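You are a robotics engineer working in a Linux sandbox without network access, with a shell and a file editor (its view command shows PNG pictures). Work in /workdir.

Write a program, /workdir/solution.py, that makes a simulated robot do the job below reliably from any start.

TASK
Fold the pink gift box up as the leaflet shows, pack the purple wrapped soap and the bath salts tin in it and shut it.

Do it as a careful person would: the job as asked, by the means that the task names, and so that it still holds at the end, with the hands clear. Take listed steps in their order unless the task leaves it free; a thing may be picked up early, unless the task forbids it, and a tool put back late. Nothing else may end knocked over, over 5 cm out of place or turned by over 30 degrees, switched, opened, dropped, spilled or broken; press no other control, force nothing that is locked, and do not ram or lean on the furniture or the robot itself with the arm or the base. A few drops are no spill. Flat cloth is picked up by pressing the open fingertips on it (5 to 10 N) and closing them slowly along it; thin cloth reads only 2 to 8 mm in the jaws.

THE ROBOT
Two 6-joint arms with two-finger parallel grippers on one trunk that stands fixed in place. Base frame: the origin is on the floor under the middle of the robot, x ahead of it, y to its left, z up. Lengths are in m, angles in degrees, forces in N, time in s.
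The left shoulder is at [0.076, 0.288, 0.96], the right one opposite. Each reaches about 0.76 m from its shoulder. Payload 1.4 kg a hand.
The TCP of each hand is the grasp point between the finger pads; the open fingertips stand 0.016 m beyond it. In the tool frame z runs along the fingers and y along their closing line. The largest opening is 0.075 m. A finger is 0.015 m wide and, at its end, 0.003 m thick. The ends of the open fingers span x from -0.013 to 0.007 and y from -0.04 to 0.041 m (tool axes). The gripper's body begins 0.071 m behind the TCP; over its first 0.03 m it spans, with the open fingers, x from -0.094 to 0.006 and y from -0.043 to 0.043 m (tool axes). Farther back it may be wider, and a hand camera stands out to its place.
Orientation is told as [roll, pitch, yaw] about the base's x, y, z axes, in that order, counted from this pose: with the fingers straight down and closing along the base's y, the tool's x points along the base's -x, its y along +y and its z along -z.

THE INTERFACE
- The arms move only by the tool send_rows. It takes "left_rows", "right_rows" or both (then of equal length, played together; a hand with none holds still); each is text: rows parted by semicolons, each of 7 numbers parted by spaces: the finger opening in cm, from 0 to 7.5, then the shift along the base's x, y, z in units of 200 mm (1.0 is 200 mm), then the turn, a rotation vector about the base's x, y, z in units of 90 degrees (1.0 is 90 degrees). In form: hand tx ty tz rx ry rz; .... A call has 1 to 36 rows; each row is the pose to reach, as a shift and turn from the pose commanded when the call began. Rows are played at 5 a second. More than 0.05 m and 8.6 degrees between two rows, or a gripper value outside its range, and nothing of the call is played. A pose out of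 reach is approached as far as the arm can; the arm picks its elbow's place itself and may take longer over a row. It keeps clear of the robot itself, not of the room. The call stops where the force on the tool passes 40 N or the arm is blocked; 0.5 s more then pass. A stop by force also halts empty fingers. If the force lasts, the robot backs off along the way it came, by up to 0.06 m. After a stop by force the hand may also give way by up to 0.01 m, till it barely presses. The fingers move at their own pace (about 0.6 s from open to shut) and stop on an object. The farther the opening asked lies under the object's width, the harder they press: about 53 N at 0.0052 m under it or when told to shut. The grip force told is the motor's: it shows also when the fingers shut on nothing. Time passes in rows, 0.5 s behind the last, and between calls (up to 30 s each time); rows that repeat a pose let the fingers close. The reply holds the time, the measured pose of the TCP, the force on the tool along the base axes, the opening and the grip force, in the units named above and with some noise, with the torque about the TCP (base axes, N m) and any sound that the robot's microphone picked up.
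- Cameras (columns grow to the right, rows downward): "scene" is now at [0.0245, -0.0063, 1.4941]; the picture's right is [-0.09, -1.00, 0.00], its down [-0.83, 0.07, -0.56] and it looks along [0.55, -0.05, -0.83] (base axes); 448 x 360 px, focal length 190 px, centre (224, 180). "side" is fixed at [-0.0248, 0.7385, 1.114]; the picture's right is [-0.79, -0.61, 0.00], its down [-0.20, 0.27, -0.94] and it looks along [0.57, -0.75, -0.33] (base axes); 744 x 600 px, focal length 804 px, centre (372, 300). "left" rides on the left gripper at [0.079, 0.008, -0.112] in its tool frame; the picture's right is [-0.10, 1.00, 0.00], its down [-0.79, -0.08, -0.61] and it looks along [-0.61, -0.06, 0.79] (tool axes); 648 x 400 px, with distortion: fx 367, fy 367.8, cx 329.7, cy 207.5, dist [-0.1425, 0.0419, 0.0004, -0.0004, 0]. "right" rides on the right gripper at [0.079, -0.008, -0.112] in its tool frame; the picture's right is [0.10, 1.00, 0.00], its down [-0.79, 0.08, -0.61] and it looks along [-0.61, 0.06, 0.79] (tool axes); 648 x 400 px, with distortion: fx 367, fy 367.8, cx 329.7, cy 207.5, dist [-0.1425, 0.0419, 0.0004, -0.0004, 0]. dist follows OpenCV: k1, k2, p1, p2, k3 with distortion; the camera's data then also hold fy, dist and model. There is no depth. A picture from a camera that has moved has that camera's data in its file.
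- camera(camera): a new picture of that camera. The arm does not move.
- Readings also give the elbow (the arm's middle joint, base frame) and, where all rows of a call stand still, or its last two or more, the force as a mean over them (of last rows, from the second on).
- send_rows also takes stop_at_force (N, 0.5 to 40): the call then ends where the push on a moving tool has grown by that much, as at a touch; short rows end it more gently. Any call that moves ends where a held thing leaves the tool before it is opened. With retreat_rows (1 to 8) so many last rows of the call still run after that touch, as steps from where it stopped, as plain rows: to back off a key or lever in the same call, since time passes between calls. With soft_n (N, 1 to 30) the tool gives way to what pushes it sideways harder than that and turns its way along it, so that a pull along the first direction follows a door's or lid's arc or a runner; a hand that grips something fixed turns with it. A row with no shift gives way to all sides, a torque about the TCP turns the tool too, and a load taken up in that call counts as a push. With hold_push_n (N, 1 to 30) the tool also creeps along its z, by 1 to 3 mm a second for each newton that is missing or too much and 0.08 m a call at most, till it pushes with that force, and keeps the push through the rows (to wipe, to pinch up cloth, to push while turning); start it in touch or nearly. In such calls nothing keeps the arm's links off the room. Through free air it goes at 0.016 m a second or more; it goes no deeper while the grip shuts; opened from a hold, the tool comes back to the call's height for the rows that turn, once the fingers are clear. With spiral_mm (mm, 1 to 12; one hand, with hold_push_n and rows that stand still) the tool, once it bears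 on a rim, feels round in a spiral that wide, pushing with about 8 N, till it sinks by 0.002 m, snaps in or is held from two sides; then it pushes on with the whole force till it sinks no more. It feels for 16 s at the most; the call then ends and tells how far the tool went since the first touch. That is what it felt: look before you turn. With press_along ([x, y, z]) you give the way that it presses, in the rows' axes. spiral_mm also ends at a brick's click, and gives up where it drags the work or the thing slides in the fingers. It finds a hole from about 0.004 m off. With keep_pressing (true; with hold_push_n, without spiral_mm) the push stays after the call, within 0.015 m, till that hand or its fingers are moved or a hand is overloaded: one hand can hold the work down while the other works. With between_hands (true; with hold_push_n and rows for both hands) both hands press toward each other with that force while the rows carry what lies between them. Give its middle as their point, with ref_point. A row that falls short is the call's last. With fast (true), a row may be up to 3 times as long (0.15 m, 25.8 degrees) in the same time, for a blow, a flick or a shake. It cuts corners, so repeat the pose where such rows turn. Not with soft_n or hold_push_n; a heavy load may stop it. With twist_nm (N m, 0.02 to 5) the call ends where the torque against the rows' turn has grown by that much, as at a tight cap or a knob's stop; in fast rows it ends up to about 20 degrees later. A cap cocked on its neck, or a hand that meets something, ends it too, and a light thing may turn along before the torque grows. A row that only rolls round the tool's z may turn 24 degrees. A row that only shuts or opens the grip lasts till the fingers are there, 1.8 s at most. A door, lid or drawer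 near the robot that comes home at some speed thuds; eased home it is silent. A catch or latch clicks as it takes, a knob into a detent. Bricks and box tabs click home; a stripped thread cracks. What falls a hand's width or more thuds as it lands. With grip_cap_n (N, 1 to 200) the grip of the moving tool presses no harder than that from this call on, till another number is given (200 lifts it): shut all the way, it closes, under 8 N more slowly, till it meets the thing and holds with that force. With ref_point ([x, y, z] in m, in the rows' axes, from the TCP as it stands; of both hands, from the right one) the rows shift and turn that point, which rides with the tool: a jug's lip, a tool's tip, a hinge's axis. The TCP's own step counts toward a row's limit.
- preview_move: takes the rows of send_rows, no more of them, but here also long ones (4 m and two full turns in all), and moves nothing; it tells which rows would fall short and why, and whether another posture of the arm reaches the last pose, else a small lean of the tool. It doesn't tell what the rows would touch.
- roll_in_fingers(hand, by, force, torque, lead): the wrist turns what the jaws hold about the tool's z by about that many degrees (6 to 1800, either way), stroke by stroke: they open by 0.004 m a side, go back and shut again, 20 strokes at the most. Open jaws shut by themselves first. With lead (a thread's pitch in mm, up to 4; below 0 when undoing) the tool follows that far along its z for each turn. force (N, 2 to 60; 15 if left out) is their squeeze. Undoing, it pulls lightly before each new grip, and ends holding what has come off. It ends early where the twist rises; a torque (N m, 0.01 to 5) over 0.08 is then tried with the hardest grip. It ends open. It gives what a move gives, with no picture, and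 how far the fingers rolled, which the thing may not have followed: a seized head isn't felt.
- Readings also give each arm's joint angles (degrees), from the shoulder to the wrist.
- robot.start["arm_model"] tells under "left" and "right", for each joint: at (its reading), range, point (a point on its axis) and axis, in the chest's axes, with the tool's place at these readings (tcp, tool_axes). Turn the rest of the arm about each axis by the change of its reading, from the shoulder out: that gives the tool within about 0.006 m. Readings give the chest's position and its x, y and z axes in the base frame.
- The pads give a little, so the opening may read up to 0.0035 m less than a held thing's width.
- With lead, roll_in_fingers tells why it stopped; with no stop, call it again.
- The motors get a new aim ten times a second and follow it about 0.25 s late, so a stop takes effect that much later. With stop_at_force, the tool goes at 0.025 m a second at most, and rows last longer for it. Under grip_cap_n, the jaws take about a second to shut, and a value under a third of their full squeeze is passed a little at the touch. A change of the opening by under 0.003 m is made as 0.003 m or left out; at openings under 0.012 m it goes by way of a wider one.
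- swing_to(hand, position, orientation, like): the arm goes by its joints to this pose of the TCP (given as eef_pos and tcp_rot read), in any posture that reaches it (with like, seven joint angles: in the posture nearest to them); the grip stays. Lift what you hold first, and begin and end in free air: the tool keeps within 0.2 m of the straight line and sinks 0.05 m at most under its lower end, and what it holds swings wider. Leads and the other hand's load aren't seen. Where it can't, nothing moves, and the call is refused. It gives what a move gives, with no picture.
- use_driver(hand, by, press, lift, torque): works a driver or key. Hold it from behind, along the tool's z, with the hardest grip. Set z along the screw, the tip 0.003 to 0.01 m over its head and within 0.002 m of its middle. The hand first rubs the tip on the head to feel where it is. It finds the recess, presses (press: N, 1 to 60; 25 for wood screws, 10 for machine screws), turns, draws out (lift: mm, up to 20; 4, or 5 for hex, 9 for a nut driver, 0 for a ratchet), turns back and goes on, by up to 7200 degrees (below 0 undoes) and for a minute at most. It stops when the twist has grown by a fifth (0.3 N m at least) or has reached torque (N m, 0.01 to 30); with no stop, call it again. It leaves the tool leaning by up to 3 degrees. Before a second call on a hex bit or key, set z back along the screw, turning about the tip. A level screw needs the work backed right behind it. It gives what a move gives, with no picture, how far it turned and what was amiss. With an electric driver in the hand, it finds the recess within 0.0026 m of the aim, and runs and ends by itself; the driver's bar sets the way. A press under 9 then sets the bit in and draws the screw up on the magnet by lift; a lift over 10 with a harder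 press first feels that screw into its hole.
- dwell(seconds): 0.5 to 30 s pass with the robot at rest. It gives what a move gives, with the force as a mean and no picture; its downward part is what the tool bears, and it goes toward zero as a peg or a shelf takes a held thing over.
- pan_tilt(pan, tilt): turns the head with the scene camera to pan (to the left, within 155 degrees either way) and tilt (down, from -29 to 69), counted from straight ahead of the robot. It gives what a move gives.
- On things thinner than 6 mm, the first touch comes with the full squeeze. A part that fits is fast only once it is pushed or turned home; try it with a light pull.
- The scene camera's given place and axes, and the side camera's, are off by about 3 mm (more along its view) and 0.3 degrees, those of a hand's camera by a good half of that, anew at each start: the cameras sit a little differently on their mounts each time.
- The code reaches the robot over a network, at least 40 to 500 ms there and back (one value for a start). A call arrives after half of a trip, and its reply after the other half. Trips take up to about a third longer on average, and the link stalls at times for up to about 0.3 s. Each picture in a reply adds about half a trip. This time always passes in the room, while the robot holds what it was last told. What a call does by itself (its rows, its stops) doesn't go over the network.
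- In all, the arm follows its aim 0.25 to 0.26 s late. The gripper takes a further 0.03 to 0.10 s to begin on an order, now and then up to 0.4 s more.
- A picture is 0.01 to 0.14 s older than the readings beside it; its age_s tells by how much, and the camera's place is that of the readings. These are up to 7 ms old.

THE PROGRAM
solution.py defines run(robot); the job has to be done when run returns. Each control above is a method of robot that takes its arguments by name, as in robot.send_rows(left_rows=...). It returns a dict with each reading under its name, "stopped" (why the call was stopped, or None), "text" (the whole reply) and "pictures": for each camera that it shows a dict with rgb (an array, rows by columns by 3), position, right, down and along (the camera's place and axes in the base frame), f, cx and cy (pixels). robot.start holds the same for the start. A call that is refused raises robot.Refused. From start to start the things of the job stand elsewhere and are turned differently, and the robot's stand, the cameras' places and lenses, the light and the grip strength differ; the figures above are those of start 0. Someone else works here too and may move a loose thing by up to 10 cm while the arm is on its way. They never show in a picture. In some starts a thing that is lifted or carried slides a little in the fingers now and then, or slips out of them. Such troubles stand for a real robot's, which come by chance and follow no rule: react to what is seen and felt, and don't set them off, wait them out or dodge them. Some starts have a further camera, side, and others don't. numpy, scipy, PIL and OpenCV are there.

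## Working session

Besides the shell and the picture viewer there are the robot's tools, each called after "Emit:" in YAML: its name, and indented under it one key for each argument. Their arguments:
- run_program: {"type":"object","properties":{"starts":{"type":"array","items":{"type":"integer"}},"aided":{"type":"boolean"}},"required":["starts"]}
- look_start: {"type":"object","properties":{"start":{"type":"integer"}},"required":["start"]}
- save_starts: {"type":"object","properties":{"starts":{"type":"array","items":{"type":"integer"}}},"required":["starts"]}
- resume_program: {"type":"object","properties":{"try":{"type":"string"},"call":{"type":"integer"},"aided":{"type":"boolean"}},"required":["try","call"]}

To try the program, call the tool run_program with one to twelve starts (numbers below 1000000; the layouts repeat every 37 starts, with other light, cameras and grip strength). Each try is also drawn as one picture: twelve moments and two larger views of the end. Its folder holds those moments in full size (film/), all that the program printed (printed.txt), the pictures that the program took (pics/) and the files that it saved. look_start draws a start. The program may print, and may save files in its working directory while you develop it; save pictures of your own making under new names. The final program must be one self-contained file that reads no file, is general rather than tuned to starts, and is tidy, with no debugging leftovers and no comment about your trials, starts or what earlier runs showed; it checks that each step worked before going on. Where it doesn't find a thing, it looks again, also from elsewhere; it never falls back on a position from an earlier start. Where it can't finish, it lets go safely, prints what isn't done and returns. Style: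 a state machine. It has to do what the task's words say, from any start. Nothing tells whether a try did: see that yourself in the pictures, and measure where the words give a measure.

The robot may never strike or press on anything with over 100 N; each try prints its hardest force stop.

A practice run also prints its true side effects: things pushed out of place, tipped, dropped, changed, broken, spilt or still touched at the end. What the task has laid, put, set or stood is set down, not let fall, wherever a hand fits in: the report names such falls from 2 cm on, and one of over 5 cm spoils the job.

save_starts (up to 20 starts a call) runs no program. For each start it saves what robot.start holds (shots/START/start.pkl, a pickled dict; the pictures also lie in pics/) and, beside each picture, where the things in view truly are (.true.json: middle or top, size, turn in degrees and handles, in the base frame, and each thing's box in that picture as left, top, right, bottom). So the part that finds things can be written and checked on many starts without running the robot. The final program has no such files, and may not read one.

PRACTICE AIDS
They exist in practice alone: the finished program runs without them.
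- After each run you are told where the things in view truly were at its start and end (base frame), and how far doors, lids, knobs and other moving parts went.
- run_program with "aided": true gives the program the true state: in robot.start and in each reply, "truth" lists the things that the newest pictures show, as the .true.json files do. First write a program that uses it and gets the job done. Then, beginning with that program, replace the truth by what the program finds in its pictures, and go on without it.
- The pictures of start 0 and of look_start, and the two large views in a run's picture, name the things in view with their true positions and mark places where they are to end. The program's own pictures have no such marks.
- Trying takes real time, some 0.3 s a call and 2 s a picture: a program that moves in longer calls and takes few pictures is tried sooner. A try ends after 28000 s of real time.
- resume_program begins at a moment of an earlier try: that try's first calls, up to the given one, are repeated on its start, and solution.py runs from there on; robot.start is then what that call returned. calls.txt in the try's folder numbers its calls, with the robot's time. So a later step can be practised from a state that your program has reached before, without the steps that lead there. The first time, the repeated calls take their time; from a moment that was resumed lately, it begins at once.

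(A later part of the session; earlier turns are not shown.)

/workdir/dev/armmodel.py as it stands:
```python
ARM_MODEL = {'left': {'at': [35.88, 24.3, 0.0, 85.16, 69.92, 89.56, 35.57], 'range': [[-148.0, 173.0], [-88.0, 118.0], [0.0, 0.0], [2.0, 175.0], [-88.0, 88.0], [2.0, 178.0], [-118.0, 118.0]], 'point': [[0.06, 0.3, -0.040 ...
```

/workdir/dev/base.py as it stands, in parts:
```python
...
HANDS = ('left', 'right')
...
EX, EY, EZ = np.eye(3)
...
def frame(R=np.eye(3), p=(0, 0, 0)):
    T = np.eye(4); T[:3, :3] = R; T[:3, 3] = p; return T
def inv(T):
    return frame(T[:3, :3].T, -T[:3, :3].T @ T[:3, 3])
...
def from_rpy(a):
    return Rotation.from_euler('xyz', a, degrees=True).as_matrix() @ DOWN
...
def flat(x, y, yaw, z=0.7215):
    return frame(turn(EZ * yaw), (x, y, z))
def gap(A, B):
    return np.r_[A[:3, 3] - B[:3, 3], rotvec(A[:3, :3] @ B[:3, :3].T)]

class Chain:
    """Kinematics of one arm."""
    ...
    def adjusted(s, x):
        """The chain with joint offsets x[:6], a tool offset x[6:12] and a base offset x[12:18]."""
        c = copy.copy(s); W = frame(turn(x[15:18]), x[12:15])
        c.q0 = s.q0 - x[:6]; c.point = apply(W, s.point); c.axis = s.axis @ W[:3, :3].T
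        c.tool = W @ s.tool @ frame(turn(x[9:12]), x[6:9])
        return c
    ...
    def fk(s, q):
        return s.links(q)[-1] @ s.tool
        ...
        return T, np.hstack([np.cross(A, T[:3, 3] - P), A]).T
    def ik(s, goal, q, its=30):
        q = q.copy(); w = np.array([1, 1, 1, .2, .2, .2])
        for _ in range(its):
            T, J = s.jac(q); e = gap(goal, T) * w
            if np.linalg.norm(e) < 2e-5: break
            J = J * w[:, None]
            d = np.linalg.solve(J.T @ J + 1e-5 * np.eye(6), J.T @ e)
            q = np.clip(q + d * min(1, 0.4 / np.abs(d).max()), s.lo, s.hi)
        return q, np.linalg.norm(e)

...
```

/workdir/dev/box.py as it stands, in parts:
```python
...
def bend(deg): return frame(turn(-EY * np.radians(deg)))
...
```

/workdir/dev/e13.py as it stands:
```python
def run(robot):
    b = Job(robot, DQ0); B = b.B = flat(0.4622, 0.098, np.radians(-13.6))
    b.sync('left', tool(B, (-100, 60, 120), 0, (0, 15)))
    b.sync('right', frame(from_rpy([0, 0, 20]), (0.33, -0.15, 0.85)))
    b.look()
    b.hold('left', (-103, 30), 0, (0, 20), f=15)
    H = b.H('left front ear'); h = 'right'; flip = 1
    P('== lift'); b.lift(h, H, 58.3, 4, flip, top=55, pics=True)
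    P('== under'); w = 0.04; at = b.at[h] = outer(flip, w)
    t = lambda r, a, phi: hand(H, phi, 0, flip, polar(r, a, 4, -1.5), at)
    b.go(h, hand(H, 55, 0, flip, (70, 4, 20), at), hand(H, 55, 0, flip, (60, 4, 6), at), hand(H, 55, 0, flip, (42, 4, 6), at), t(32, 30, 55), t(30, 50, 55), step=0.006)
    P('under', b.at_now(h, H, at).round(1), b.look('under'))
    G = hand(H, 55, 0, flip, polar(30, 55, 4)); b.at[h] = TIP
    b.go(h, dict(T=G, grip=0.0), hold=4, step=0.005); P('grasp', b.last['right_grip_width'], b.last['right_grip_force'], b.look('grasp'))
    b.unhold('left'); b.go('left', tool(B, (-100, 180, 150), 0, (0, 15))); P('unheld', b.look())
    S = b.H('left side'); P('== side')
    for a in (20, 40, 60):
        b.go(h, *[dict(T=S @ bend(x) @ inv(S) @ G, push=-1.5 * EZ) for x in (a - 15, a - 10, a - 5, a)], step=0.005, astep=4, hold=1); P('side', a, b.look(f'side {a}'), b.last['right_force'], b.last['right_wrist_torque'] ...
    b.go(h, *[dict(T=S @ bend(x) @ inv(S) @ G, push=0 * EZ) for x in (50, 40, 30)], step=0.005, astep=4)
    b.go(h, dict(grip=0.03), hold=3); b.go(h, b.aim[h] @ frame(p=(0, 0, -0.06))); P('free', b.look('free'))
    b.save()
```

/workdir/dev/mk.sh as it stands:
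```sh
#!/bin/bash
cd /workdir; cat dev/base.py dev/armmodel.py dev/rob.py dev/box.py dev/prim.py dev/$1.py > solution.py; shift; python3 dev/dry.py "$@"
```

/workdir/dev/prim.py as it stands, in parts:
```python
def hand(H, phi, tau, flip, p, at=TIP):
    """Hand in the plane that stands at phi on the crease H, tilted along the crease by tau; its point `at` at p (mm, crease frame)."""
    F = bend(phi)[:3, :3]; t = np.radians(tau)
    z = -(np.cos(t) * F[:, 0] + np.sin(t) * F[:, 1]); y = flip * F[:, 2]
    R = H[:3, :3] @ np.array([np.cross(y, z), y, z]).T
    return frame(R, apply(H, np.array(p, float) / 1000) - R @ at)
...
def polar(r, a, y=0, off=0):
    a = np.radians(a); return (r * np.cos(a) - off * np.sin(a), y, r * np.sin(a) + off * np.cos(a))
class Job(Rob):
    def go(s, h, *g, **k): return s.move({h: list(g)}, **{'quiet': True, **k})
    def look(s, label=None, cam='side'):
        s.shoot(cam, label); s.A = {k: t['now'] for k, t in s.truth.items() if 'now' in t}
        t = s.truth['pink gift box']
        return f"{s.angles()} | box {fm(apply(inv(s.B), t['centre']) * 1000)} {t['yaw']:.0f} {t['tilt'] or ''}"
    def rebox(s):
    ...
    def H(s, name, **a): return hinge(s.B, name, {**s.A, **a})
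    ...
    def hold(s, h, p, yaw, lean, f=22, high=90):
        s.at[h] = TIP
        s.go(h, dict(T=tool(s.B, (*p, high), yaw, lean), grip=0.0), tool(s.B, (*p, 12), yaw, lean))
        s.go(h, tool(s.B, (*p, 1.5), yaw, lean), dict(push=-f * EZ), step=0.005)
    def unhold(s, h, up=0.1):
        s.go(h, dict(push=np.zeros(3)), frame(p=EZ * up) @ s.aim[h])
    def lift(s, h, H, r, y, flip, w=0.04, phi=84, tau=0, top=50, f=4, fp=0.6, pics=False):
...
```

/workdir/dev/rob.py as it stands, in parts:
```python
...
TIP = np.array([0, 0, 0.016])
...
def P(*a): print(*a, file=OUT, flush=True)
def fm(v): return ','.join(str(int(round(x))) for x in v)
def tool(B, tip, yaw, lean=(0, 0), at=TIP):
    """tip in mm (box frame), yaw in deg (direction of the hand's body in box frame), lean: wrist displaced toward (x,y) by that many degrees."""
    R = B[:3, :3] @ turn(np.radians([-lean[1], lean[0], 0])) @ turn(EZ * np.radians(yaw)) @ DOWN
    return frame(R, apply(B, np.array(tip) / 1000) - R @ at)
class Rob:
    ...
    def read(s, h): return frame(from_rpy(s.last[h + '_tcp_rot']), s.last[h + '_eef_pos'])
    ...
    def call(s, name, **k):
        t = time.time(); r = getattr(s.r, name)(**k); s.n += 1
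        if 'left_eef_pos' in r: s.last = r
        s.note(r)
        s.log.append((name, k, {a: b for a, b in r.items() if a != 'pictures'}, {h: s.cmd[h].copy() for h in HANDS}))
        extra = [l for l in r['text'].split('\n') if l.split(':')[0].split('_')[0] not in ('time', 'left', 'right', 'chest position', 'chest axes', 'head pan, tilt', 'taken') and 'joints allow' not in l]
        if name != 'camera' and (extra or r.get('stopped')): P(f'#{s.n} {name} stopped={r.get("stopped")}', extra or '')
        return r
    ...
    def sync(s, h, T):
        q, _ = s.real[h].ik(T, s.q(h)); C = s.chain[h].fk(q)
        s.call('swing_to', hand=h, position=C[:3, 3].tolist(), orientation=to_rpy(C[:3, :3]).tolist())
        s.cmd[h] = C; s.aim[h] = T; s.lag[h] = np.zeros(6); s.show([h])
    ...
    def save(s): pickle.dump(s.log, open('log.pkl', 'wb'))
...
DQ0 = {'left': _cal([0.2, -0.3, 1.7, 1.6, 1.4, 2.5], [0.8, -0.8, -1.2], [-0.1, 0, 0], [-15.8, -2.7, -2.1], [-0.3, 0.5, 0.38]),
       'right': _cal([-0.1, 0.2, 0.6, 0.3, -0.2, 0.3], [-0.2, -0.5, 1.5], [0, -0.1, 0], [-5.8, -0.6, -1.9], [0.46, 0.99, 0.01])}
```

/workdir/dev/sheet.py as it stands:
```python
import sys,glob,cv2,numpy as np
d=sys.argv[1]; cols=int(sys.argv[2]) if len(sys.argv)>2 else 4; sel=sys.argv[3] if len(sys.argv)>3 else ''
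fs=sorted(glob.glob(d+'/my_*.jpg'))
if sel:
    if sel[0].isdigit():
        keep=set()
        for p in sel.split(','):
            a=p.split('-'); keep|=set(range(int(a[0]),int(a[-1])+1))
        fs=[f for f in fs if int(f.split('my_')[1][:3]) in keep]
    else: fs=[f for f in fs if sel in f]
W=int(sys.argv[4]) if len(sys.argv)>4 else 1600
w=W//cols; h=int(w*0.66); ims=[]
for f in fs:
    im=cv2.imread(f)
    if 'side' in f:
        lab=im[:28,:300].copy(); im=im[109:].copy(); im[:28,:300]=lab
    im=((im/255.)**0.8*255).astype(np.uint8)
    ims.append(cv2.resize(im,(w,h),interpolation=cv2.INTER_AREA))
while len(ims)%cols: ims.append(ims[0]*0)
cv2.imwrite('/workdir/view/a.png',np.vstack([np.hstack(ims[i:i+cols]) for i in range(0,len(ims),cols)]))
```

```bash
cd /workdir; sed -i 's/hand(H, phi, 0, flip/hand(H, phi, -20, flip/; s/hand(H, 55, 0, flip/hand(H, 55, -20, flip/g' dev/e13.py; dev/mk.sh e13 -q
```

```text
   q left [ 15.  42. 109.  27.  68.   0.]
   q left [ 15.  47. 110.  22.  73.  -1.]
== lift
   q right [43. 47. 94. 34. 85. 56.]
   q right [43. 50. 95. 31. 86. 56.]
   q right [44. 50. 90. 29. 84. 58.]
   q right [44. 46. 89. 32. 84. 58.]
   q right [45. 49. 82. 41. 85. 59.]
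   q right [42. 43. 94. 36. 85. 55.]
== under
   q right [ 47.  33. 128. -22.  92.  67.]
   q right [ 46.  35. 132. -26.  90.  65.]
   q left [ 15.  28. 103.  45.  68.  -0.]
   q left [ -6.  32.  87.  64.  75. -22.]
== side
   q right [ 37.  39. 118.  -4.  72.  68.]
   q right [ 31.  49. 101.  17.  57.  66.]
   q right [26. 65. 78. 41. 43. 62.]
   q right [ 34.  41. 110.   5.  64.  68.]
   q right [ 34.  41. 110.   5.  64.  68.]
   q right [ 29.  31. 114.  15.  62.  63.]
rows 144
```

Emit:
run_program:
  starts: [0]
  aided: true

```text
start 0: the program ran to its end; ended at 46 s after 31 calls; force stops 0; side effects: none; picture: runs/022_start0/film.png
truly, at the start (base frame, m): pink gift box middle [0.462, 0.098, 0.721], turned -14.0 degrees; purple wrapped soap middle [0.556, -0.25, 0.734], turned -80.0 degrees; pink gift box inside top [0.463, 0.1, 0.723], turned -14.0 degrees; bath salts tin middle [0.47, -0.258, 0.734], turned -84.0 degrees; pink gift box left side middle [0.358, 0.124, 0.721], turned to -0.0 degrees (shut 90.0, open 0.0); pink gift box left front ear middle [0.335, 0.029, 0.721], turned to -0.0 degrees (shut 90.0, open 0.0); pink gift box front wall middle [0.439, 0.004, 0.721], turned to -0.0 degrees (shut 90.0, open 0.0); pink gift box left back ear middle [0.381, 0.218, 0.721], turned to 0.0 degrees (shut 90.0, open 0.0); pink gift box wall top middle [0.432, -0.024, 0.721], turned to -0.0 degrees (shut 90.0, open 0.0); pink gift box inner wall middle [0.426, -0.052, 0.721], turned to -0.0 degrees (shut 90.0, open 0.0); pink gift box back wall middle [0.485, 0.193, 0.721], turned to -0.0 degrees (shut 90.0, open 0.0); pink gift box right side middle [0.566, 0.073, 0.721], turned to -0.0 degrees (shut 90.0, open 0.0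); pink gift box right front ear middle [0.543, -0.021, 0.721], turned to -0.0 degrees (shut 90.0, open 0.0); pink gift box left lid wing middle [0.414, 0.308, 0.721], turned to 0.0 degrees (shut 90.0, open 0.0); pink gift box lid middle [0.507, 0.282, 0.721], turned to 0.0 degrees (shut 90.0, open 0.0); pink gift box right back ear middle [0.589, 0.167, 0.721], turned to 0.0 degrees (shut 90.0, open 0.0)
truly, at the end (base frame, m): pink gift box middle [0.461, 0.102, 0.722], turned -12.0 degrees; purple wrapped soap middle [0.556, -0.25, 0.734], turned -80.0 degrees; pink gift box inside top [0.462, 0.103, 0.723], turned -12.0 degrees; bath salts tin middle [0.47, -0.258, 0.734], turned -84.0 degrees; pink gift box left front ear middle [0.346, 0.031, 0.746], turned to 30.0 degrees (shut 90.0, open 0.0); pink gift box wall top middle [0.434, -0.022, 0.722], turned to -0.0 degrees (shut 90.0, open 0.0); pink gift box inner wall middle [0.428, -0.049, 0.722], turned to 0.0 degrees (shut 90.0, open 0.0); pink gift box front wall middle [0.44, 0.007, 0.722], turned to 0.1 degrees (shut 90.0, open 0.0); pink gift box left side middle [0.36, 0.124, 0.734], turned to 28.1 degrees (shut 90.0, open 0.0); pink gift box left lid wing middle [0.409, 0.31, 0.722], turned to 0.0 degrees (shut 90.0, open 0.0); pink gift box left back ear middle [0.381, 0.219, 0.734], turned to 0.1 degrees (shut 90.0, open 0.0); pink gift box lid middle [0.502, 0.286, 0.722], turned to 0.0 degrees (shut 90.0, open 0.0); pink gift box back wall middle [0.482, 0.197, 0.722], turned to -0.0 degrees (shut 90.0, open 0.0); pink gift box lid flap middle [0.521, 0.372, 0.721], turned to 0.0 degrees (shut 90.0, open 0.0); pink gift box right front ear middle [0.545, -0.017, 0.722], turned to 0.1 degrees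 (shut 90.0, open 0.0); pink gift box right side middle [0.566, 0.079, 0.722], turned to 0.1 degrees (shut 90.0, open 0.0)
truly, parts that move: pink gift box left side turns from 90 (shut) to 0 (open) degrees: -0 at the start, -0 to 58.9 on the way, 28.1 at the end; pink gift box left front ear turns from 90 (shut) to 0 (open) degrees: -0 at the start, -0 to 54.7 on the way, 30 at the end; pink gift box front wall turns from 90 (shut) to 0 (open) degrees: -0 at the start, -0 to 0.1 on the way, 0.1 at the end; pink gift box left back ear turns from 90 (shut) to 0 (open) degrees: 0 at the start, 0 to 0.1 on the way, 0.1 at the end; pink gift box wall top turns from 90 (shut) to 0 (open) degrees: -0 at the start, -0 to -0 on the way, -0 at the end; pink gift box inner wall turns from 90 (shut) to 0 (open) degrees: -0 at the start, -0 to -0 on the way, 0 at the end; pink gift box back wall turns from 90 (shut) to 0 (open) degrees: -0 at the start, -0.3 to -0 on the way, -0 at the end; pink gift box right side turns from 90 (shut) to 0 (open) degrees: -0 at the start, -0 to 0.1 on the way, 0.1 at the end
```

```bash
cd /workdir; d=$(ls -d runs/* | tail -1); echo $d; cat $d/out.txt; python3 dev/sheet.py $d 3
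```

```text
runs/022_start0
#1 |l -97,59,125 e 3,-1,5 F 3,-1,1 w75 |  | 0,0,-1 -14 
#2 |r -68,-272,111 e 2,0,-2 F 1,0,0 w75 |  | 0,0,-1 -14 
== lift
down [68.5  1.4 -3.1]
catch [58.   2.8 -2.9]
lift 20 [55.   3.3 15.6] lfe=17 | box 0,0,-1 -14 
lift 55.0 [34.7  2.6 45.1] lfe=53 | box 0,0,-1 -14 
free lfe=24 | box 0,0,-1 -14 
== under
under [25.   5.8 19.6] lfe=47 | box 0,0,-1 -14 
grasp 0.002 52.6 lfe=55 | box 0,0,-1 -14 
unheld lfe=54 | box -1,1,0 -14 
== side
side 20 lfe=55 ls=19 | box -2,3,0 -13  [-2.5, -1.0, 2.5] [0.05, -0.2, 0.01]
side 40 lfe=54 ls=39 | box -2,3,0 -13  [-2.5, -0.2, 1.6] [-0.04, -0.2, -0.04]
side 60 lfe=54 ls=59 | box -2,3,0 -13  [-3.8, -0.9, 2.2] [-0.08, -0.13, -0.07]
free lfe=30 ls=28 | box -2,4,0 -12 
```

View /workdir/view/a.png

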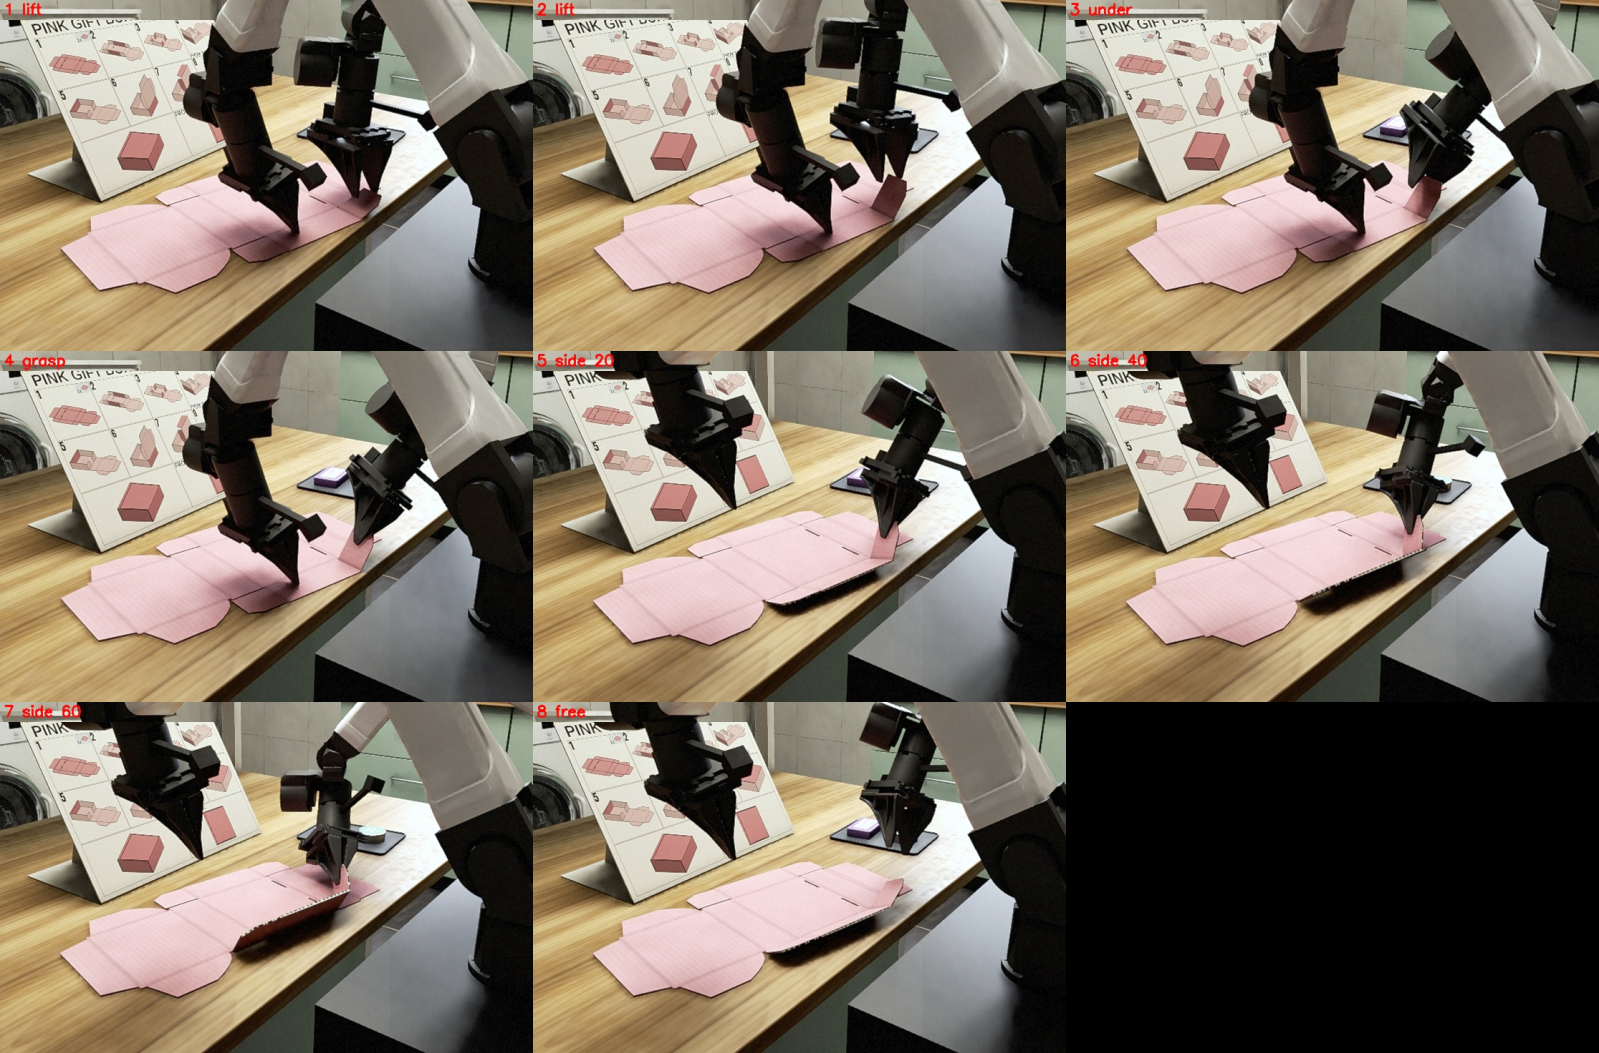

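```bash
cd /workdir; cat >> dev/prim.py <<'EOF'
    def pinch(s, h, H, a0, phi, tau, flip, y, L=51, rg=27, w=0.05, up=50):
        """Self-aligning grasp of a flap that rests at a0; ends with the flap at phi."""
        s.at[h] = TIP
        def pose(a, w): return hand(H, phi, tau, flip, polar(rg, a, y, 1.5), TIP + [0, flip * w / 2, 0])
        need = lambda a: ((L - rg) * np.sin(np.radians(phi - a)) + 3) / 1000
        w = max(w, need(a0) + 0.02); T = pose(a0, need(a0))
        s.go(h, dict(T=T @ frame(p=(0, 0, -up / 1000)), grip=w)); s.go(h, T, step=0.012)
        s.go(h, dict(grip=need(a0) + 0.002), hold=1)
        s.go(h, *[dict(T=pose(a, need(a)), grip=need(a) if a < phi else 0.0) for a in np.linspace(a0, phi, 4)[1:]], step=0.004, hold=3)
        s.G = inv(H @ bend(phi)) @ s.aim[h]
    def swing(s, h, H, *angles, push=-1.5 * EZ, **k):
        a0 = np.degrees(np.arctan2(*(inv(H) @ s.aim[h] @ inv(s.G))[[2, 0], 0])); a0 += 360 * (a0 < -90); path = []
        for a1 in angles:
            path += list(np.linspace(a0, a1, int(abs(a1 - a0) / 4) + 2)[1:]); a0 = a1
        s.go(h, *[dict(T=H @ bend(a) @ s.G, push=push) for a in path], **k)
    def drop(s, h, w=0.025, up=0.05):
        s.go(h, dict(grip=w, push=np.zeros(3)), hold=2); s.go(h, s.aim[h] @ frame(p=(0, 0, -up)), step=0.015)
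    def wrench(s, h): return f"F {fm(s.last[h + '_force'])} M {s.last[h + '_wrist_torque']} w {s.last[h + '_grip_width'] * 1000:.1f}"
    def carry(s, h, B, lift=0.002):
        T = s.aim[h]; U = frame(p=EZ * lift)
        s.go(h, dict(T=U @ T, push=np.zeros(3)), U @ B @ inv(s.B) @ T, B @ inv(s.B) @ T, step=0.012, astep=3); s.B = B
EOF
cat > dev/e14.py <<'EOF'
def run(robot):
    b = Job(robot, DQ0); B = b.rebox()
    b.sync('right', frame(from_rpy([0, 0, 20]), (0.33, -0.25, 0.88)))
    b.sync('left', tool(B, (-110, 30, 130), 90, (-10, 20)))
    h = 'left'; H = b.H('left side')
    P('== pinch'); b.pinch(h, H, b.A['left side'], 75, -25, -1, -15); P('pinched', b.wrench(h), b.look('pinched'))
    for a in (90, 105, 120):
        b.swing(h, H, a, hold=1); P('swing', a, b.wrench(h), b.look(f'swing {a}'))
    b.swing(h, H, 90, hold=1); P('back', b.wrench(h), b.look())
    P('== carry'); b.carry(h, flat(0.39, 0.04, np.radians(-12))); P('carried', b.look('carried'))
    b.drop(h); P('free', b.look('free'))
    b.save()
EOF
FROM=022_start0:99 dev/mk.sh e14 -q; tail -3 runs/022_start0/calls.txt | cut -c1-200
```

```text
== pinch
   q left [  2.  23. 140.   5.  61.  77.]
   q left [  8.  34. 138.  -8.  63.  83.]
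   q left [  8.  34. 138.  -8.  63.  83.]
   q left [  8.  33. 132.  -0.  63.  84.]
   q left [  9.  40. 115.  25.  65.  84.]
   q left [ 9. 51. 96. 48. 66. 85.]
   q left [ 9. 65. 73. 70. 66. 85.]
   q left [  8.  39. 116.  24.  64.  83.]
== carry
   q left [ 23.  32. 132.   8.  64. 101.]
   q left [ 23.  32. 132.   8.  64. 101.]
   q left [ 19.  21. 130.  22.  63.  95.]
rows 63
29 45.0 s send_rows
30 46.2 s send_rows
31 46.4 s camera
```

Emit:
resume_program:
  try: "022_start0"
  call: 31
  aided: true

```text
start 0: the program ran to its end; ended at 70 s after 22 calls; force stops 0; side effects: none; picture: runs/023_start0/film.png
truly, at the start (base frame, m): pink gift box middle [0.462, 0.098, 0.721], turned -14.0 degrees; purple wrapped soap middle [0.556, -0.25, 0.734], turned -80.0 degrees; pink gift box inside top [0.463, 0.1, 0.723], turned -14.0 degrees; bath salts tin middle [0.47, -0.258, 0.734], turned -84.0 degrees; pink gift box left side middle [0.358, 0.124, 0.721], turned to -0.0 degrees (shut 90.0, open 0.0); pink gift box left front ear middle [0.335, 0.029, 0.721], turned to -0.0 degrees (shut 90.0, open 0.0); pink gift box front wall middle [0.439, 0.004, 0.721], turned to -0.0 degrees (shut 90.0, open 0.0); pink gift box left back ear middle [0.381, 0.218, 0.721], turned to 0.0 degrees (shut 90.0, open 0.0); pink gift box wall top middle [0.432, -0.024, 0.721], turned to -0.0 degrees (shut 90.0, open 0.0); pink gift box inner wall middle [0.426, -0.052, 0.721], turned to -0.0 degrees (shut 90.0, open 0.0); pink gift box back wall middle [0.485, 0.193, 0.721], turned to -0.0 degrees (shut 90.0, open 0.0); pink gift box right side middle [0.566, 0.073, 0.721], turned to -0.0 degrees (shut 90.0, open 0.0); pink gift box right front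 ear middle [0.543, -0.021, 0.721], turned to -0.0 degrees (shut 90.0, open 0.0); pink gift box left lid wing middle [0.414, 0.308, 0.721], turned to 0.0 degrees (shut 90.0, open 0.0); pink gift box lid middle [0.507, 0.282, 0.721], turned to 0.0 degrees (shut 90.0, open 0.0); pink gift box right back ear middle [0.589, 0.167, 0.721], turned to 0.0 degrees (shut 90.0, open 0.0)
truly, at the end (base frame, m): pink gift box middle [0.397, 0.035, 0.722], turned -10.0 degrees; purple wrapped soap middle [0.556, -0.25, 0.734], turned -80.0 degrees; pink gift box inside top [0.398, 0.037, 0.723], turned -10.0 degrees; bath salts tin middle [0.47, -0.258, 0.734], turned -84.0 degrees; pink gift box left side middle [0.303, 0.052, 0.743], turned to 56.0 degrees (shut 90.0, open 0.0); pink gift box left back ear middle [0.321, 0.148, 0.743], turned to -0.1 degrees (shut 90.0, open 0.0); pink gift box back wall middle [0.415, 0.131, 0.722], turned to 0.0 degrees (shut 90.0, open 0.0); pink gift box left front ear middle [0.298, -0.042, 0.751], turned to 28.7 degrees (shut 90.0, open 0.0); pink gift box left lid wing middle [0.338, 0.242, 0.722], turned to 0.1 degrees (shut 90.0, open 0.0); pink gift box lid middle [0.432, 0.221, 0.721], turned to 0.0 degrees (shut 90.0, open 0.0); pink gift box front wall middle [0.38, -0.061, 0.722], turned to -0.0 degrees (shut 90.0, open 0.0); pink gift box inner wall middle [0.37, -0.117, 0.723], turned to 1.3 degrees (shut 90.0, open 0.0); pink gift box wall top middle [0.375, -0.089, 0.722], turned to 1.3 degrees (shut 90.0, open 0.0); pink gift box right side middle [0.503, 0.016, 0.722], turned to 0.6 degrees (shut 90.0, open 0.0); pink gift box right back ear middle [0.52, 0.111, 0.722], turned to 1.2 degrees (shut 90.0, open 0.0); black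 soap tray middle [0.513, -0.254, 0.724], turned -84.0 degrees
truly, parts that move: pink gift box left side turns from 90 (shut) to 0 (open) degrees: -0 at the start, -0 to 110.3 on the way, 56 at the end; pink gift box left front ear turns from 90 (shut) to 0 (open) degrees: -0 at the start, -0 to 54.7 on the way, 28.7 at the end; pink gift box front wall turns from 90 (shut) to 0 (open) degrees: -0 at the start, -10.7 to 0.1 on the way, -0 at the end; pink gift box left back ear turns from 90 (shut) to 0 (open) degrees: 0 at the start, -0.3 to 0.1 on the way, -0.1 at the end; pink gift box wall top turns from 90 (shut) to 0 (open) degrees: -0 at the start, -0 to 4.8 on the way, 1.3 at the end; pink gift box inner wall turns from 90 (shut) to 0 (open) degrees: -0 at the start, -0 to 3.3 on the way, 1.3 at the end; pink gift box back wall turns from 90 (shut) to 0 (open) degrees: -0 at the start, -0.3 to 1.6 on the way, 0 at the end; pink gift box right side turns from 90 (shut) to 0 (open) degrees: -0 at the start, -0 to 0.6 on the way, 0.6 at the end
```

```bash
cd /workdir; d=$(ls -d runs/* | tail -1); echo $d; cat $d/out.txt; python3 dev/sheet.py $d 3 "" 1200
```

```text
runs/023_start0
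box [  0.4614   0.1017 -12.4919] lfe=30 ls=28
#3 |r -55,-371,137 e -3,1,-5 F -2,1,-1 w30 | lfe=30 ls=28 | 0,0,0 -12 
#4 |l -109,33,128 e 1,3,-2 F 2,1,0 w0 | lfe=30 ls=28 | 0,0,0 -12 
== pinch
#8 send_rows stopped=stopped in row 2 (left hand): the held thing left the tool; the commanded pose is now the measured one ['stopped in row 2 (left hand): the held thing left the tool; the commanded pose is now the measured one']
pinched F -1,0,-1 M [-0.08, -0.16, -0.02] w 12.9 lfe=30 ls=45 | box 5,-2,-1 -11 
swing 90 F -1,1,4 M [-0.1, -0.24, -0.01] w 3.0 lfe=30 ls=82 | box 6,-3,-1 -11 
swing 105 F -1,1,4 M [-0.22, -0.25, 0.02] w 3.0 lfe=30 ls=97 | box 3,-4,0 -11 
swing 120 F -3,1,3 M [-0.25, -0.25, 0.05] w 3.3 fw=-11 iw=3 lfe=30 ls=110 wt=5 | box 2,-4,4 -11 3
back F 2,-1,2 M [0.12, -0.1, 0.07] w 2.6 lfe=29 ls=86 | box -2,-5,-1 -12 
== carry
carried lfe=29 ls=86 | box 0,-4,-1 -11 
#20 send_rows stopped=None ["left hand out of reach, approached as far as the arm can: row 1 (row 1: the arm can't take that pose from this posture; short by 0.0 m and 3.0 degrees)"]
free lfe=29 ls=56 | box 8,-3,0 -10 
```

View /workdir/view/a.png

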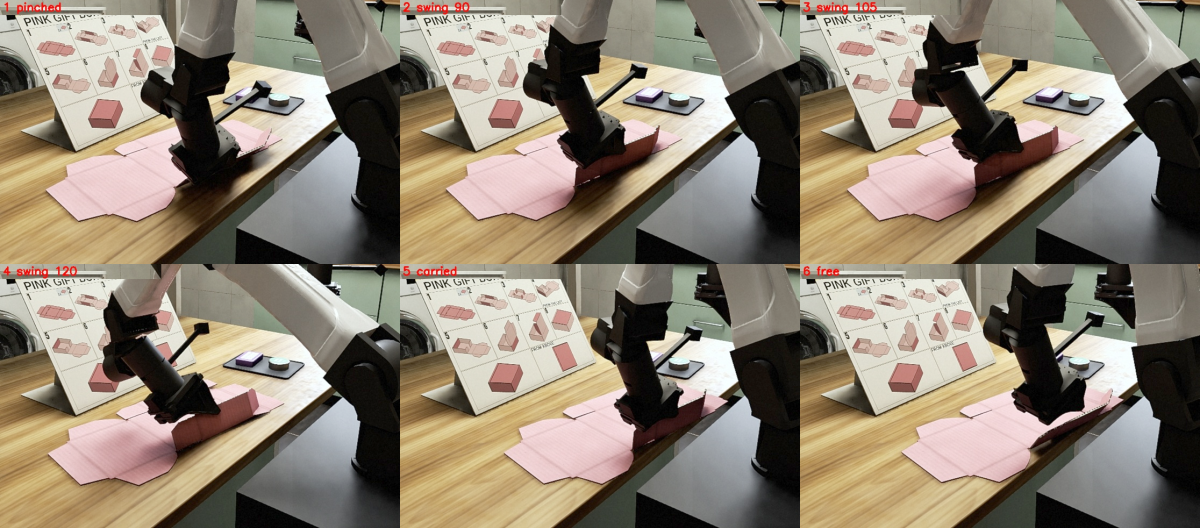

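```bash
cd /workdir; cat > dev/e15.py <<'EOF'
def run(robot):
    b = Job(robot, DQ0); B = b.B = flat(0.4622, 0.098, np.radians(-13.6))
    b.sync('left', tool(B, (-100, 60, 120), 0, (0, 15)))
    b.sync('right', frame(from_rpy([0, 0, 20]), (0.33, -0.15, 0.85)))
    b.look()
    b.hold('left', (-103, 30), 0, (0, 20), f=15)
    H = b.H('left front ear'); h = 'right'; flip = 1
    P('== lift'); b.lift(h, H, 58.3, 4, flip, top=50)
    b.unhold('left'); b.go('left', tool(B, (-100, 260, 180), 0, (0, 15))); P('unheld', b.look())
    for a, t in ((60, 0), (60, 0), (60, 30), (90, 0), (90, 30), (120, 0), (120, 30), (135, 0)):
        b.rebox(); H = b.H('left front ear'); a0 = b.A['left front ear']; phi = max(60, a0)
        b.pinch(h, H, a0, phi, -30, flip, 4, L=58, rg=30, up=1 if a0 > 25 else 30)
        b.go(h, dict(T=H @ bend(phi) @ b.G, grip=0.0), hold=3)
        b.swing(h, H, a)
        if t: b.call('dwell', seconds=t)
        P('at', a, t, b.wrench(h), b.look())
        b.swing(h, H, max(a * 0.6, 50)); b.go(h, dict(grip=0.06, push=np.zeros(3)), hold=3); P('   free', b.look())
        b.call('dwell', seconds=10); P('   later', b.look())
    b.save()
EOF
dev/mk.sh e15 -q | awk 'NR%4==0' | tail -22
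```

```text
   q right [ 53.  32. 130. -22. 106.  69.]
   q right [ 52.  30. 141. -30. 106.  68.]
   q right [ 53.  32. 130. -22. 106.  69.]
   q right [ 52.  30. 141. -30. 106.  68.]
   q right [ 53.  32. 130. -22. 106.  69.]
   q right [ 52.  30. 141. -30. 106.  68.]
   q right [ 53.  32. 130. -22. 106.  69.]
   q right [ 52.  30. 141. -30. 106.  68.]
   q right [ 53.  32. 130. -22. 106.  69.]
   q right [ 62.  84.  24.  76. 125.  74.]
   q right [ 55.  34. 117.  -0. 110.  68.]
   q right [ 53.  32. 130. -22. 106.  69.]
ROW TOO LONG right [ 0.0202  0.039  -0.0146  0.1427 -0.0956  0.0003]
   q right [ 55.  34. 117.   0. 110.  68.]
   q right [ 50.  38. 136. -34. 104.  67.]
UNREACHABLE right 0.06825797821457193 [ 61.6157  81.6238  24.9183  82.5266 125.3359  73.1737]
UNREACHABLE right 0.11152255910061655 [ 62.8493  84.0819  24.9183  79.4965 128.3248  76.1145]
UNREACHABLE right 0.07661341737851134 [ 61.9849  81.973   25.6555  80.4438 126.2143  73.9088]
UNREACHABLE right 0.2344779389904426 [ 60.5053 118.       2.      88.     122.7604  71.6061]
UNREACHABLE right 0.25800624582448634 [ 58.6078 118.       2.      88.     118.5764  69.6843]
ROW TOO LONG right [ 0.0025  0.0027 -0.0572  0.0153  0.0101  0.0032]
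   q right [ 56.  40. 104.  17. 114.  68.]
```

```bash
cd /workdir; python3 - <<'EOF'
s=open('dev/base.py').read()
s=s.replace('''    def ik(s, goal, q, its=30):''','''    def solve(s, T):
        """Joint angles for many poses at once, and by how much (m) the wrist is out of reach."""
        T = np.asarray(T); o, up = s.point[0], s.axis[0] * np.sign(s.axis[0, 2])
        n0, a5, a6 = s.axis[1], s.axis[4], s.axis[5]; r0 = np.cross(n0, up)
        wrist = s.point[5] + a6 * ((s.point[4] - s.point[5]) @ a6)
        p = (np.r_[s.point[1:4], [wrist]] - o) @ (r0 + 1j * up)
        M = T @ inv(s.tool); R = M[:, :3, :3]; w = R @ wrist + M[:, :3, 3] - o; roll = R @ a6
        az = np.arctan2(w @ n0, w @ r0); c, n = np.cos(az)[:, None], np.sin(az)[:, None]
        r, side = c * r0 + n * n0, c * n0 - n * r0
        five = np.cross(side, roll) * np.sign(np.cross(n0, a6) @ a5); five /= np.linalg.norm(five, axis=1)[:, None] + 1e-12
        pitch = (np.sum(five * r, 1) + 1j * five @ up) / (a5 @ (r0 + 1j * up))
        d = np.sum(w * r, 1) + 1j * w @ up - (p[3] - p[2]) * pitch - p[0]
        l1, l2 = abs(p[1] - p[0]), abs(p[2] - p[1])
        upper = d / abs(d) * np.exp(1j * np.arccos(np.clip((l1 ** 2 + abs(d) ** 2 - l2 ** 2) / (2 * l1 * abs(d)), -1, 1))) * l1
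        u, f = upper / (p[1] - p[0]), (d - upper) / (p[2] - p[1])
        signed = lambda a, b, axis: np.arctan2(np.sum(np.cross(a, b) * axis, -1), np.sum(a * b, -1))
        q5 = signed(np.cross(five, side), roll, five) - signed(np.cross(a5, n0), a6, a5)
        dq = np.c_[az * np.sign(s.axis[0, 2]), -np.angle(u), -np.angle(f / u), -np.angle(pitch / f), q5, signed(five, R @ a5, roll)]
        mid = (s.lo + s.hi) / 2
        return (s.q0 + dq - mid + np.pi) % (2 * np.pi) - np.pi + mid, np.maximum(abs(d) - l1 - l2, 0)
    def margin(s, T):
        q, out = s.solve(T)
        return np.degrees(np.minimum(q - s.lo - np.radians([0, 0, 20, 0, 15, 0]), s.hi - q - np.radians([0, 0, 0, 0, 15, 0])).min(1)) - 1000 * out
    def ik(s, goal, q, its=30):''')
open('dev/base.py','w').write(s)
EOF
cat > /tmp/t.py <<'EOF'
for f in ('base','armmodel','rob'): exec(open(f'/workdir/dev/{f}.py').read())
rng=np.random.default_rng(0)
for h in HANDS:
    c=Chain(ARM_MODEL[h],np.array([0,0,.96])).adjusted(DQ0[h])
    Q=c.q0+rng.uniform(-.6,.6,(200,6)); T=np.array([c.fk(q) for q in Q])
    t=time.time(); q,o=c.solve(T); print(time.time()-t, np.degrees(abs(q-Q).max(0)), o.max())
    print(np.abs([gap(c.fk(a),b) for a,b in zip(q,T)]).max(0))
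EOF
cd /tmp; python3 t.py
```

```text
0.004137754440307617 [0.0076 0.0033 0.0047 0.0041 0.0074 0.0072] 0.0
[0. 0. 0. 0. 0. 0.]
0.0012640953063964844 [0.022  0.0051 0.0062 0.0091 0.0148 0.023 ] 0.0
[0.0001 0.0001 0.     0.0001 0.0001 0.0001]
```

```bash
cd /workdir; cat >> dev/prim.py <<'EOF'
    def choose(s, H, angles, y, hands=HANDS, taus=range(-50, 51, 10), rg=27, flips=(1, -1)):
        best = []
        for h in hands:
            for flip in flips:
                for tau in taus:
                    T = [hand(H, a, tau, flip, polar(rg, a, y)) for a in angles]; T += [t @ frame(p=(0, 0, -0.04)) for t in T[:1]]
                    m = s.real[h].margin(T).min(); best.append((min(m, 20) - abs(tau) / 6 + 0.01 * m, m, h, tau, flip))
        _, m, h, tau, flip = max(best); P('== chose', h, tau, flip, round(m)); return h, tau, flip
    def to(s, h, T):
        """Joint-space transit at a safe height."""
        A = s.aim[h]; top = max(0.86, A[2, 3], T[2, 3]); up = lambda M: frame(M[:3, :3], (*M[:2, 3], top))
        q0, q1 = s.real[h].solve([up(A), up(T)])[0]
        s.go(h, up(A), *[s.real[h].fk(q0 + (q1 - q0) * t) for t in np.linspace(0, 1, 8)[1:]], T)
EOF
cat > dev/e15.py <<'EOF'
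def run(robot):
    b = Job(robot, DQ0); B = b.B = flat(0.4622, 0.098, np.radians(-13.6))
    b.sync('left', tool(B, (-100, 60, 120), 0, (0, 15)))
    b.sync('right', frame(from_rpy([0, 0, 20]), (0.33, -0.15, 0.85)))
    b.look()
    b.hold('left', (-103, 30), 0, (0, 20), f=15)
    H = b.H('left front ear'); h = 'right'; flip = 1
    P('== lift'); b.lift(h, H, 58.3, 4, flip, top=55)
    b.go(h, frame(from_rpy([0, 0, 20]), (0.33, -0.25, 0.87)))
    b.unhold('left'); P('unheld', b.look())
    h, tau, flip = b.choose(H, (70, 140), 4, hands=['left'], taus=(-30, -20, -10, 0))
    b.to(h, hand(H, 70, tau, flip, polar(100, 70, 4)))
    for a, t in ((70, 0), (70, 0), (70, 30), (100, 0), (100, 30), (130, 0), (130, 30), (145, 0)):
        b.rebox(); H = b.H('left front ear'); a0 = b.A['left front ear']; phi = max(70, a0)
        b.pinch(h, H, a0, phi, tau, flip, 4, L=58, rg=30, up=1 if a0 > 27 else 40)
        b.go(h, dict(T=H @ bend(phi) @ b.G, grip=0.0), hold=3)
        b.swing(h, H, a)
        if t: b.call('dwell', seconds=t)
        P('at', a, t, b.wrench(h), b.look())
        b.swing(h, H, max(a * 0.6, 60)); b.go(h, dict(grip=0.07, push=np.zeros(3)), hold=3); P('   free', b.look())
        b.call('dwell', seconds=10); P('   later', b.look())
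    b.save()
EOF
python3 - <<'EOF'
s=open('/workdir/dev/prim.py').read()
s=s.replace("""        s.G = inv(H @ bend(phi)) @ s.aim[h]
""","""        s.G = inv(H @ bend(phi)) @ pose(phi, 0.003)
        if s.last['stopped']: s.go(h, dict(T=pose(phi, 0.003), grip=0.0), step=0.004, hold=3)
""")
open('/workdir/dev/prim.py','w').write(s)
EOF
dev/mk.sh e15
```

```text
== lift
== chose left 0 1 21
rows 503
```

Emit:
run_program:
  starts: [0]
  aided: true

```text
start 0: the program ran to its end; ended at 340 s after 133 calls; force stops 0; side effects: none; picture: runs/024_start0/film.png
truly, at the start (base frame, m): pink gift box middle [0.462, 0.098, 0.721], turned -14.0 degrees; purple wrapped soap middle [0.556, -0.25, 0.734], turned -80.0 degrees; pink gift box inside top [0.463, 0.1, 0.723], turned -14.0 degrees; bath salts tin middle [0.47, -0.258, 0.734], turned -84.0 degrees; pink gift box left side middle [0.358, 0.124, 0.721], turned to -0.0 degrees (shut 90.0, open 0.0); pink gift box left front ear middle [0.335, 0.029, 0.721], turned to -0.0 degrees (shut 90.0, open 0.0); pink gift box front wall middle [0.439, 0.004, 0.721], turned to -0.0 degrees (shut 90.0, open 0.0); pink gift box left back ear middle [0.381, 0.218, 0.721], turned to 0.0 degrees (shut 90.0, open 0.0); pink gift box wall top middle [0.432, -0.024, 0.721], turned to -0.0 degrees (shut 90.0, open 0.0); pink gift box inner wall middle [0.426, -0.052, 0.721], turned to -0.0 degrees (shut 90.0, open 0.0); pink gift box back wall middle [0.485, 0.193, 0.721], turned to -0.0 degrees (shut 90.0, open 0.0); pink gift box right side middle [0.566, 0.073, 0.721], turned to -0.0 degrees (shut 90.0, open 0.0); pink gift box right front ear middle [0.543, -0.021, 0.721], turned to -0.0 degrees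 (shut 90.0, open 0.0); pink gift box left lid wing middle [0.414, 0.308, 0.721], turned to 0.0 degrees (shut 90.0, open 0.0); pink gift box lid middle [0.507, 0.282, 0.721], turned to 0.0 degrees (shut 90.0, open 0.0); pink gift box right back ear middle [0.589, 0.167, 0.721], turned to 0.0 degrees (shut 90.0, open 0.0)
truly, at the end (base frame, m): pink gift box middle [0.488, 0.163, 0.722], turned -23.0 degrees; purple wrapped soap middle [0.556, -0.25, 0.734], turned -80.0 degrees; pink gift box inside top [0.488, 0.165, 0.723], turned -23.0 degrees; bath salts tin middle [0.47, -0.258, 0.734], turned -84.0 degrees; pink gift box left front ear middle [0.351, 0.115, 0.726], turned to 8.8 degrees (shut 90.0, open 0.0); pink gift box left side middle [0.389, 0.205, 0.722], turned to -0.0 degrees (shut 90.0, open 0.0); pink gift box front wall middle [0.45, 0.074, 0.722], turned to 0.0 degrees (shut 90.0, open 0.0); pink gift box wall top middle [0.439, 0.047, 0.722], turned to -0.0 degrees (shut 90.0, open 0.0); pink gift box inner wall middle [0.428, 0.021, 0.722], turned to 0.0 degrees (shut 90.0, open 0.0); pink gift box left back ear middle [0.426, 0.294, 0.722], turned to 0.0 degrees (shut 90.0, open 0.0); pink gift box right front ear middle [0.549, 0.032, 0.722], turned to 0.0 degrees (shut 90.0, open 0.0); pink gift box back wall middle [0.525, 0.253, 0.722], turned to -0.0 degrees (shut 90.0, open 0.0); pink gift box right side middle [0.586, 0.122, 0.722], turned to 0.0 degrees (shut 90.0, open 0.0); black soap tray middle [0.513, -0.254, 0.724], turned -84.0 degrees; pink gift box right back ear middle [0.624, 0.211, 0.722], turned to 0.0 degrees (shut 90.0, open 0.0); pink gift box left lid wing middle [0.473, 0.378, 0.722], turned to 0.0 degrees (shut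 90.0, open 0.0)
truly, parts that move: pink gift box left side turns from 90 (shut) to 0 (open) degrees: -0 at the start, -0 to -0 on the way, -0 at the end; pink gift box left front ear turns from 90 (shut) to 0 (open) degrees: -0 at the start, -0 to 15.8 on the way, 8.8 at the end; pink gift box front wall turns from 90 (shut) to 0 (open) degrees: -0 at the start, -0 to -0 on the way, 0 at the end; pink gift box left back ear turns from 90 (shut) to 0 (open) degrees: 0 at the start, 0 to 0 on the way, 0 at the end; pink gift box wall top turns from 90 (shut) to 0 (open) degrees: -0 at the start, -0 to -0 on the way, -0 at the end; pink gift box inner wall turns from 90 (shut) to 0 (open) degrees: -0 at the start, -0 to -0 on the way, 0 at the end; pink gift box back wall turns from 90 (shut) to 0 (open) degrees: -0 at the start, -0 to -0 on the way, -0 at the end; pink gift box right side turns from 90 (shut) to 0 (open) degrees: -0 at the start, -0 to -0 on the way, 0 at the end
```

```bash
cd /workdir; d=$(ls -d runs/* | tail -1); echo $d; cut -c1-150 $d/out.txt
```

```text
runs/024_start0
#1 |l -96,59,126 e 4,-1,6 F 1,-1,2 w75 |  | 0,0,-1 -14 
#2 |r -68,-273,111 e 2,-1,-1 F 1,0,0 w75 |  | 0,0,-1 -14 
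== lift
down [66.5  2.3 -3.2]
catch [57.5  3.4 -1.8]
lift 20 [55.   3.7 15.2] lfe=16 | box 0,0,-1 -14 
lift 55.0 [17.   6.5 43.4] lfe=9 | box 0,0,-1 -14 
free lfe=9 | box 0,0,-1 -14 
unheld lfe=9 | box 0,0,0 -14 
== chose left 0 1 21
box [  0.462    0.0985 -13.7491] lfe=9
at 70 0 F 1,-2,0 M [0.04, 0.05, 0.01] w 0.0 lfe=12 | box 3,24,0 -17 
   free lfe=10 | box 3,24,0 -17 
   later lfe=10 | box 3,24,0 -17 
box [  0.4692   0.1171 -15.1425] lfe=10
at 70 0 F 1,-2,-1 M [0.01, 0.02, 0.02] w 0.0 lfe=11 | box 3,24,0 -19 
   free lfe=11 | box 3,24,0 -19 
   later lfe=11 | box 3,24,0 -19 
box [  0.4744   0.1337 -16.5182] lfe=11
at 70 30 F 0,-1,1 M [0.01, 0.01, 0.03] w 0.0 lfe=12 | box 4,18,0 -20 
   free lfe=8 | box 4,17,0 -20 
   later lfe=8 | box 4,17,0 -20 
box [  0.4787   0.1409 -16.9029] lfe=8
at 100 0 F 4,-2,-1 M [0.04, 0.0, -0.02] w 0.0 lfe=12 | box 3,17,0 -21 
   free lfe=8 | box 3,17,0 -21 
   later lfe=8 | box 3,17,0 -21 
box [  0.4807   0.1468 -17.5563] lfe=8
at 100 30 F 2,-1,-2 M [0.08, 0.01, 0.03] w 0.0 lfe=11 | box 2,14,0 -22 
   free lfe=8 | box 2,14,0 -22 
   later lfe=8 | box 2,14,0 -22 
box [  0.4817   0.1501 -18.0477] lfe=8
at 130 0 F -4,0,0 M [0.05, -0.03, 0.03] w 0.0 lfe=8 | box 2,11,0 -22 
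   free lfe=8 | box 2,11,0 -22 
   later lfe=8 | box 2,11,0 -22 
box [  0.4816   0.1506 -18.2372] lfe=8
at 130 30 F -1,0,0 M [0.05, -0.01, 0.03] w 0.0 lfe=8 | box 2,12,0 -22 
   free lfe=8 | box 2,12,0 -22 
   later lfe=8 | box 2,12,0 -22 
box [  0.4813   0.1511 -18.6435] lfe=8
at 145 0 F -1,0,1 M [0.03, 0.01, -0.02] w 0.0 lfe=9 | box 3,13,0 -23 
   free lfe=9 | box 3,13,0 -23 
   later lfe=9 | box 3,13,0 -23 
```

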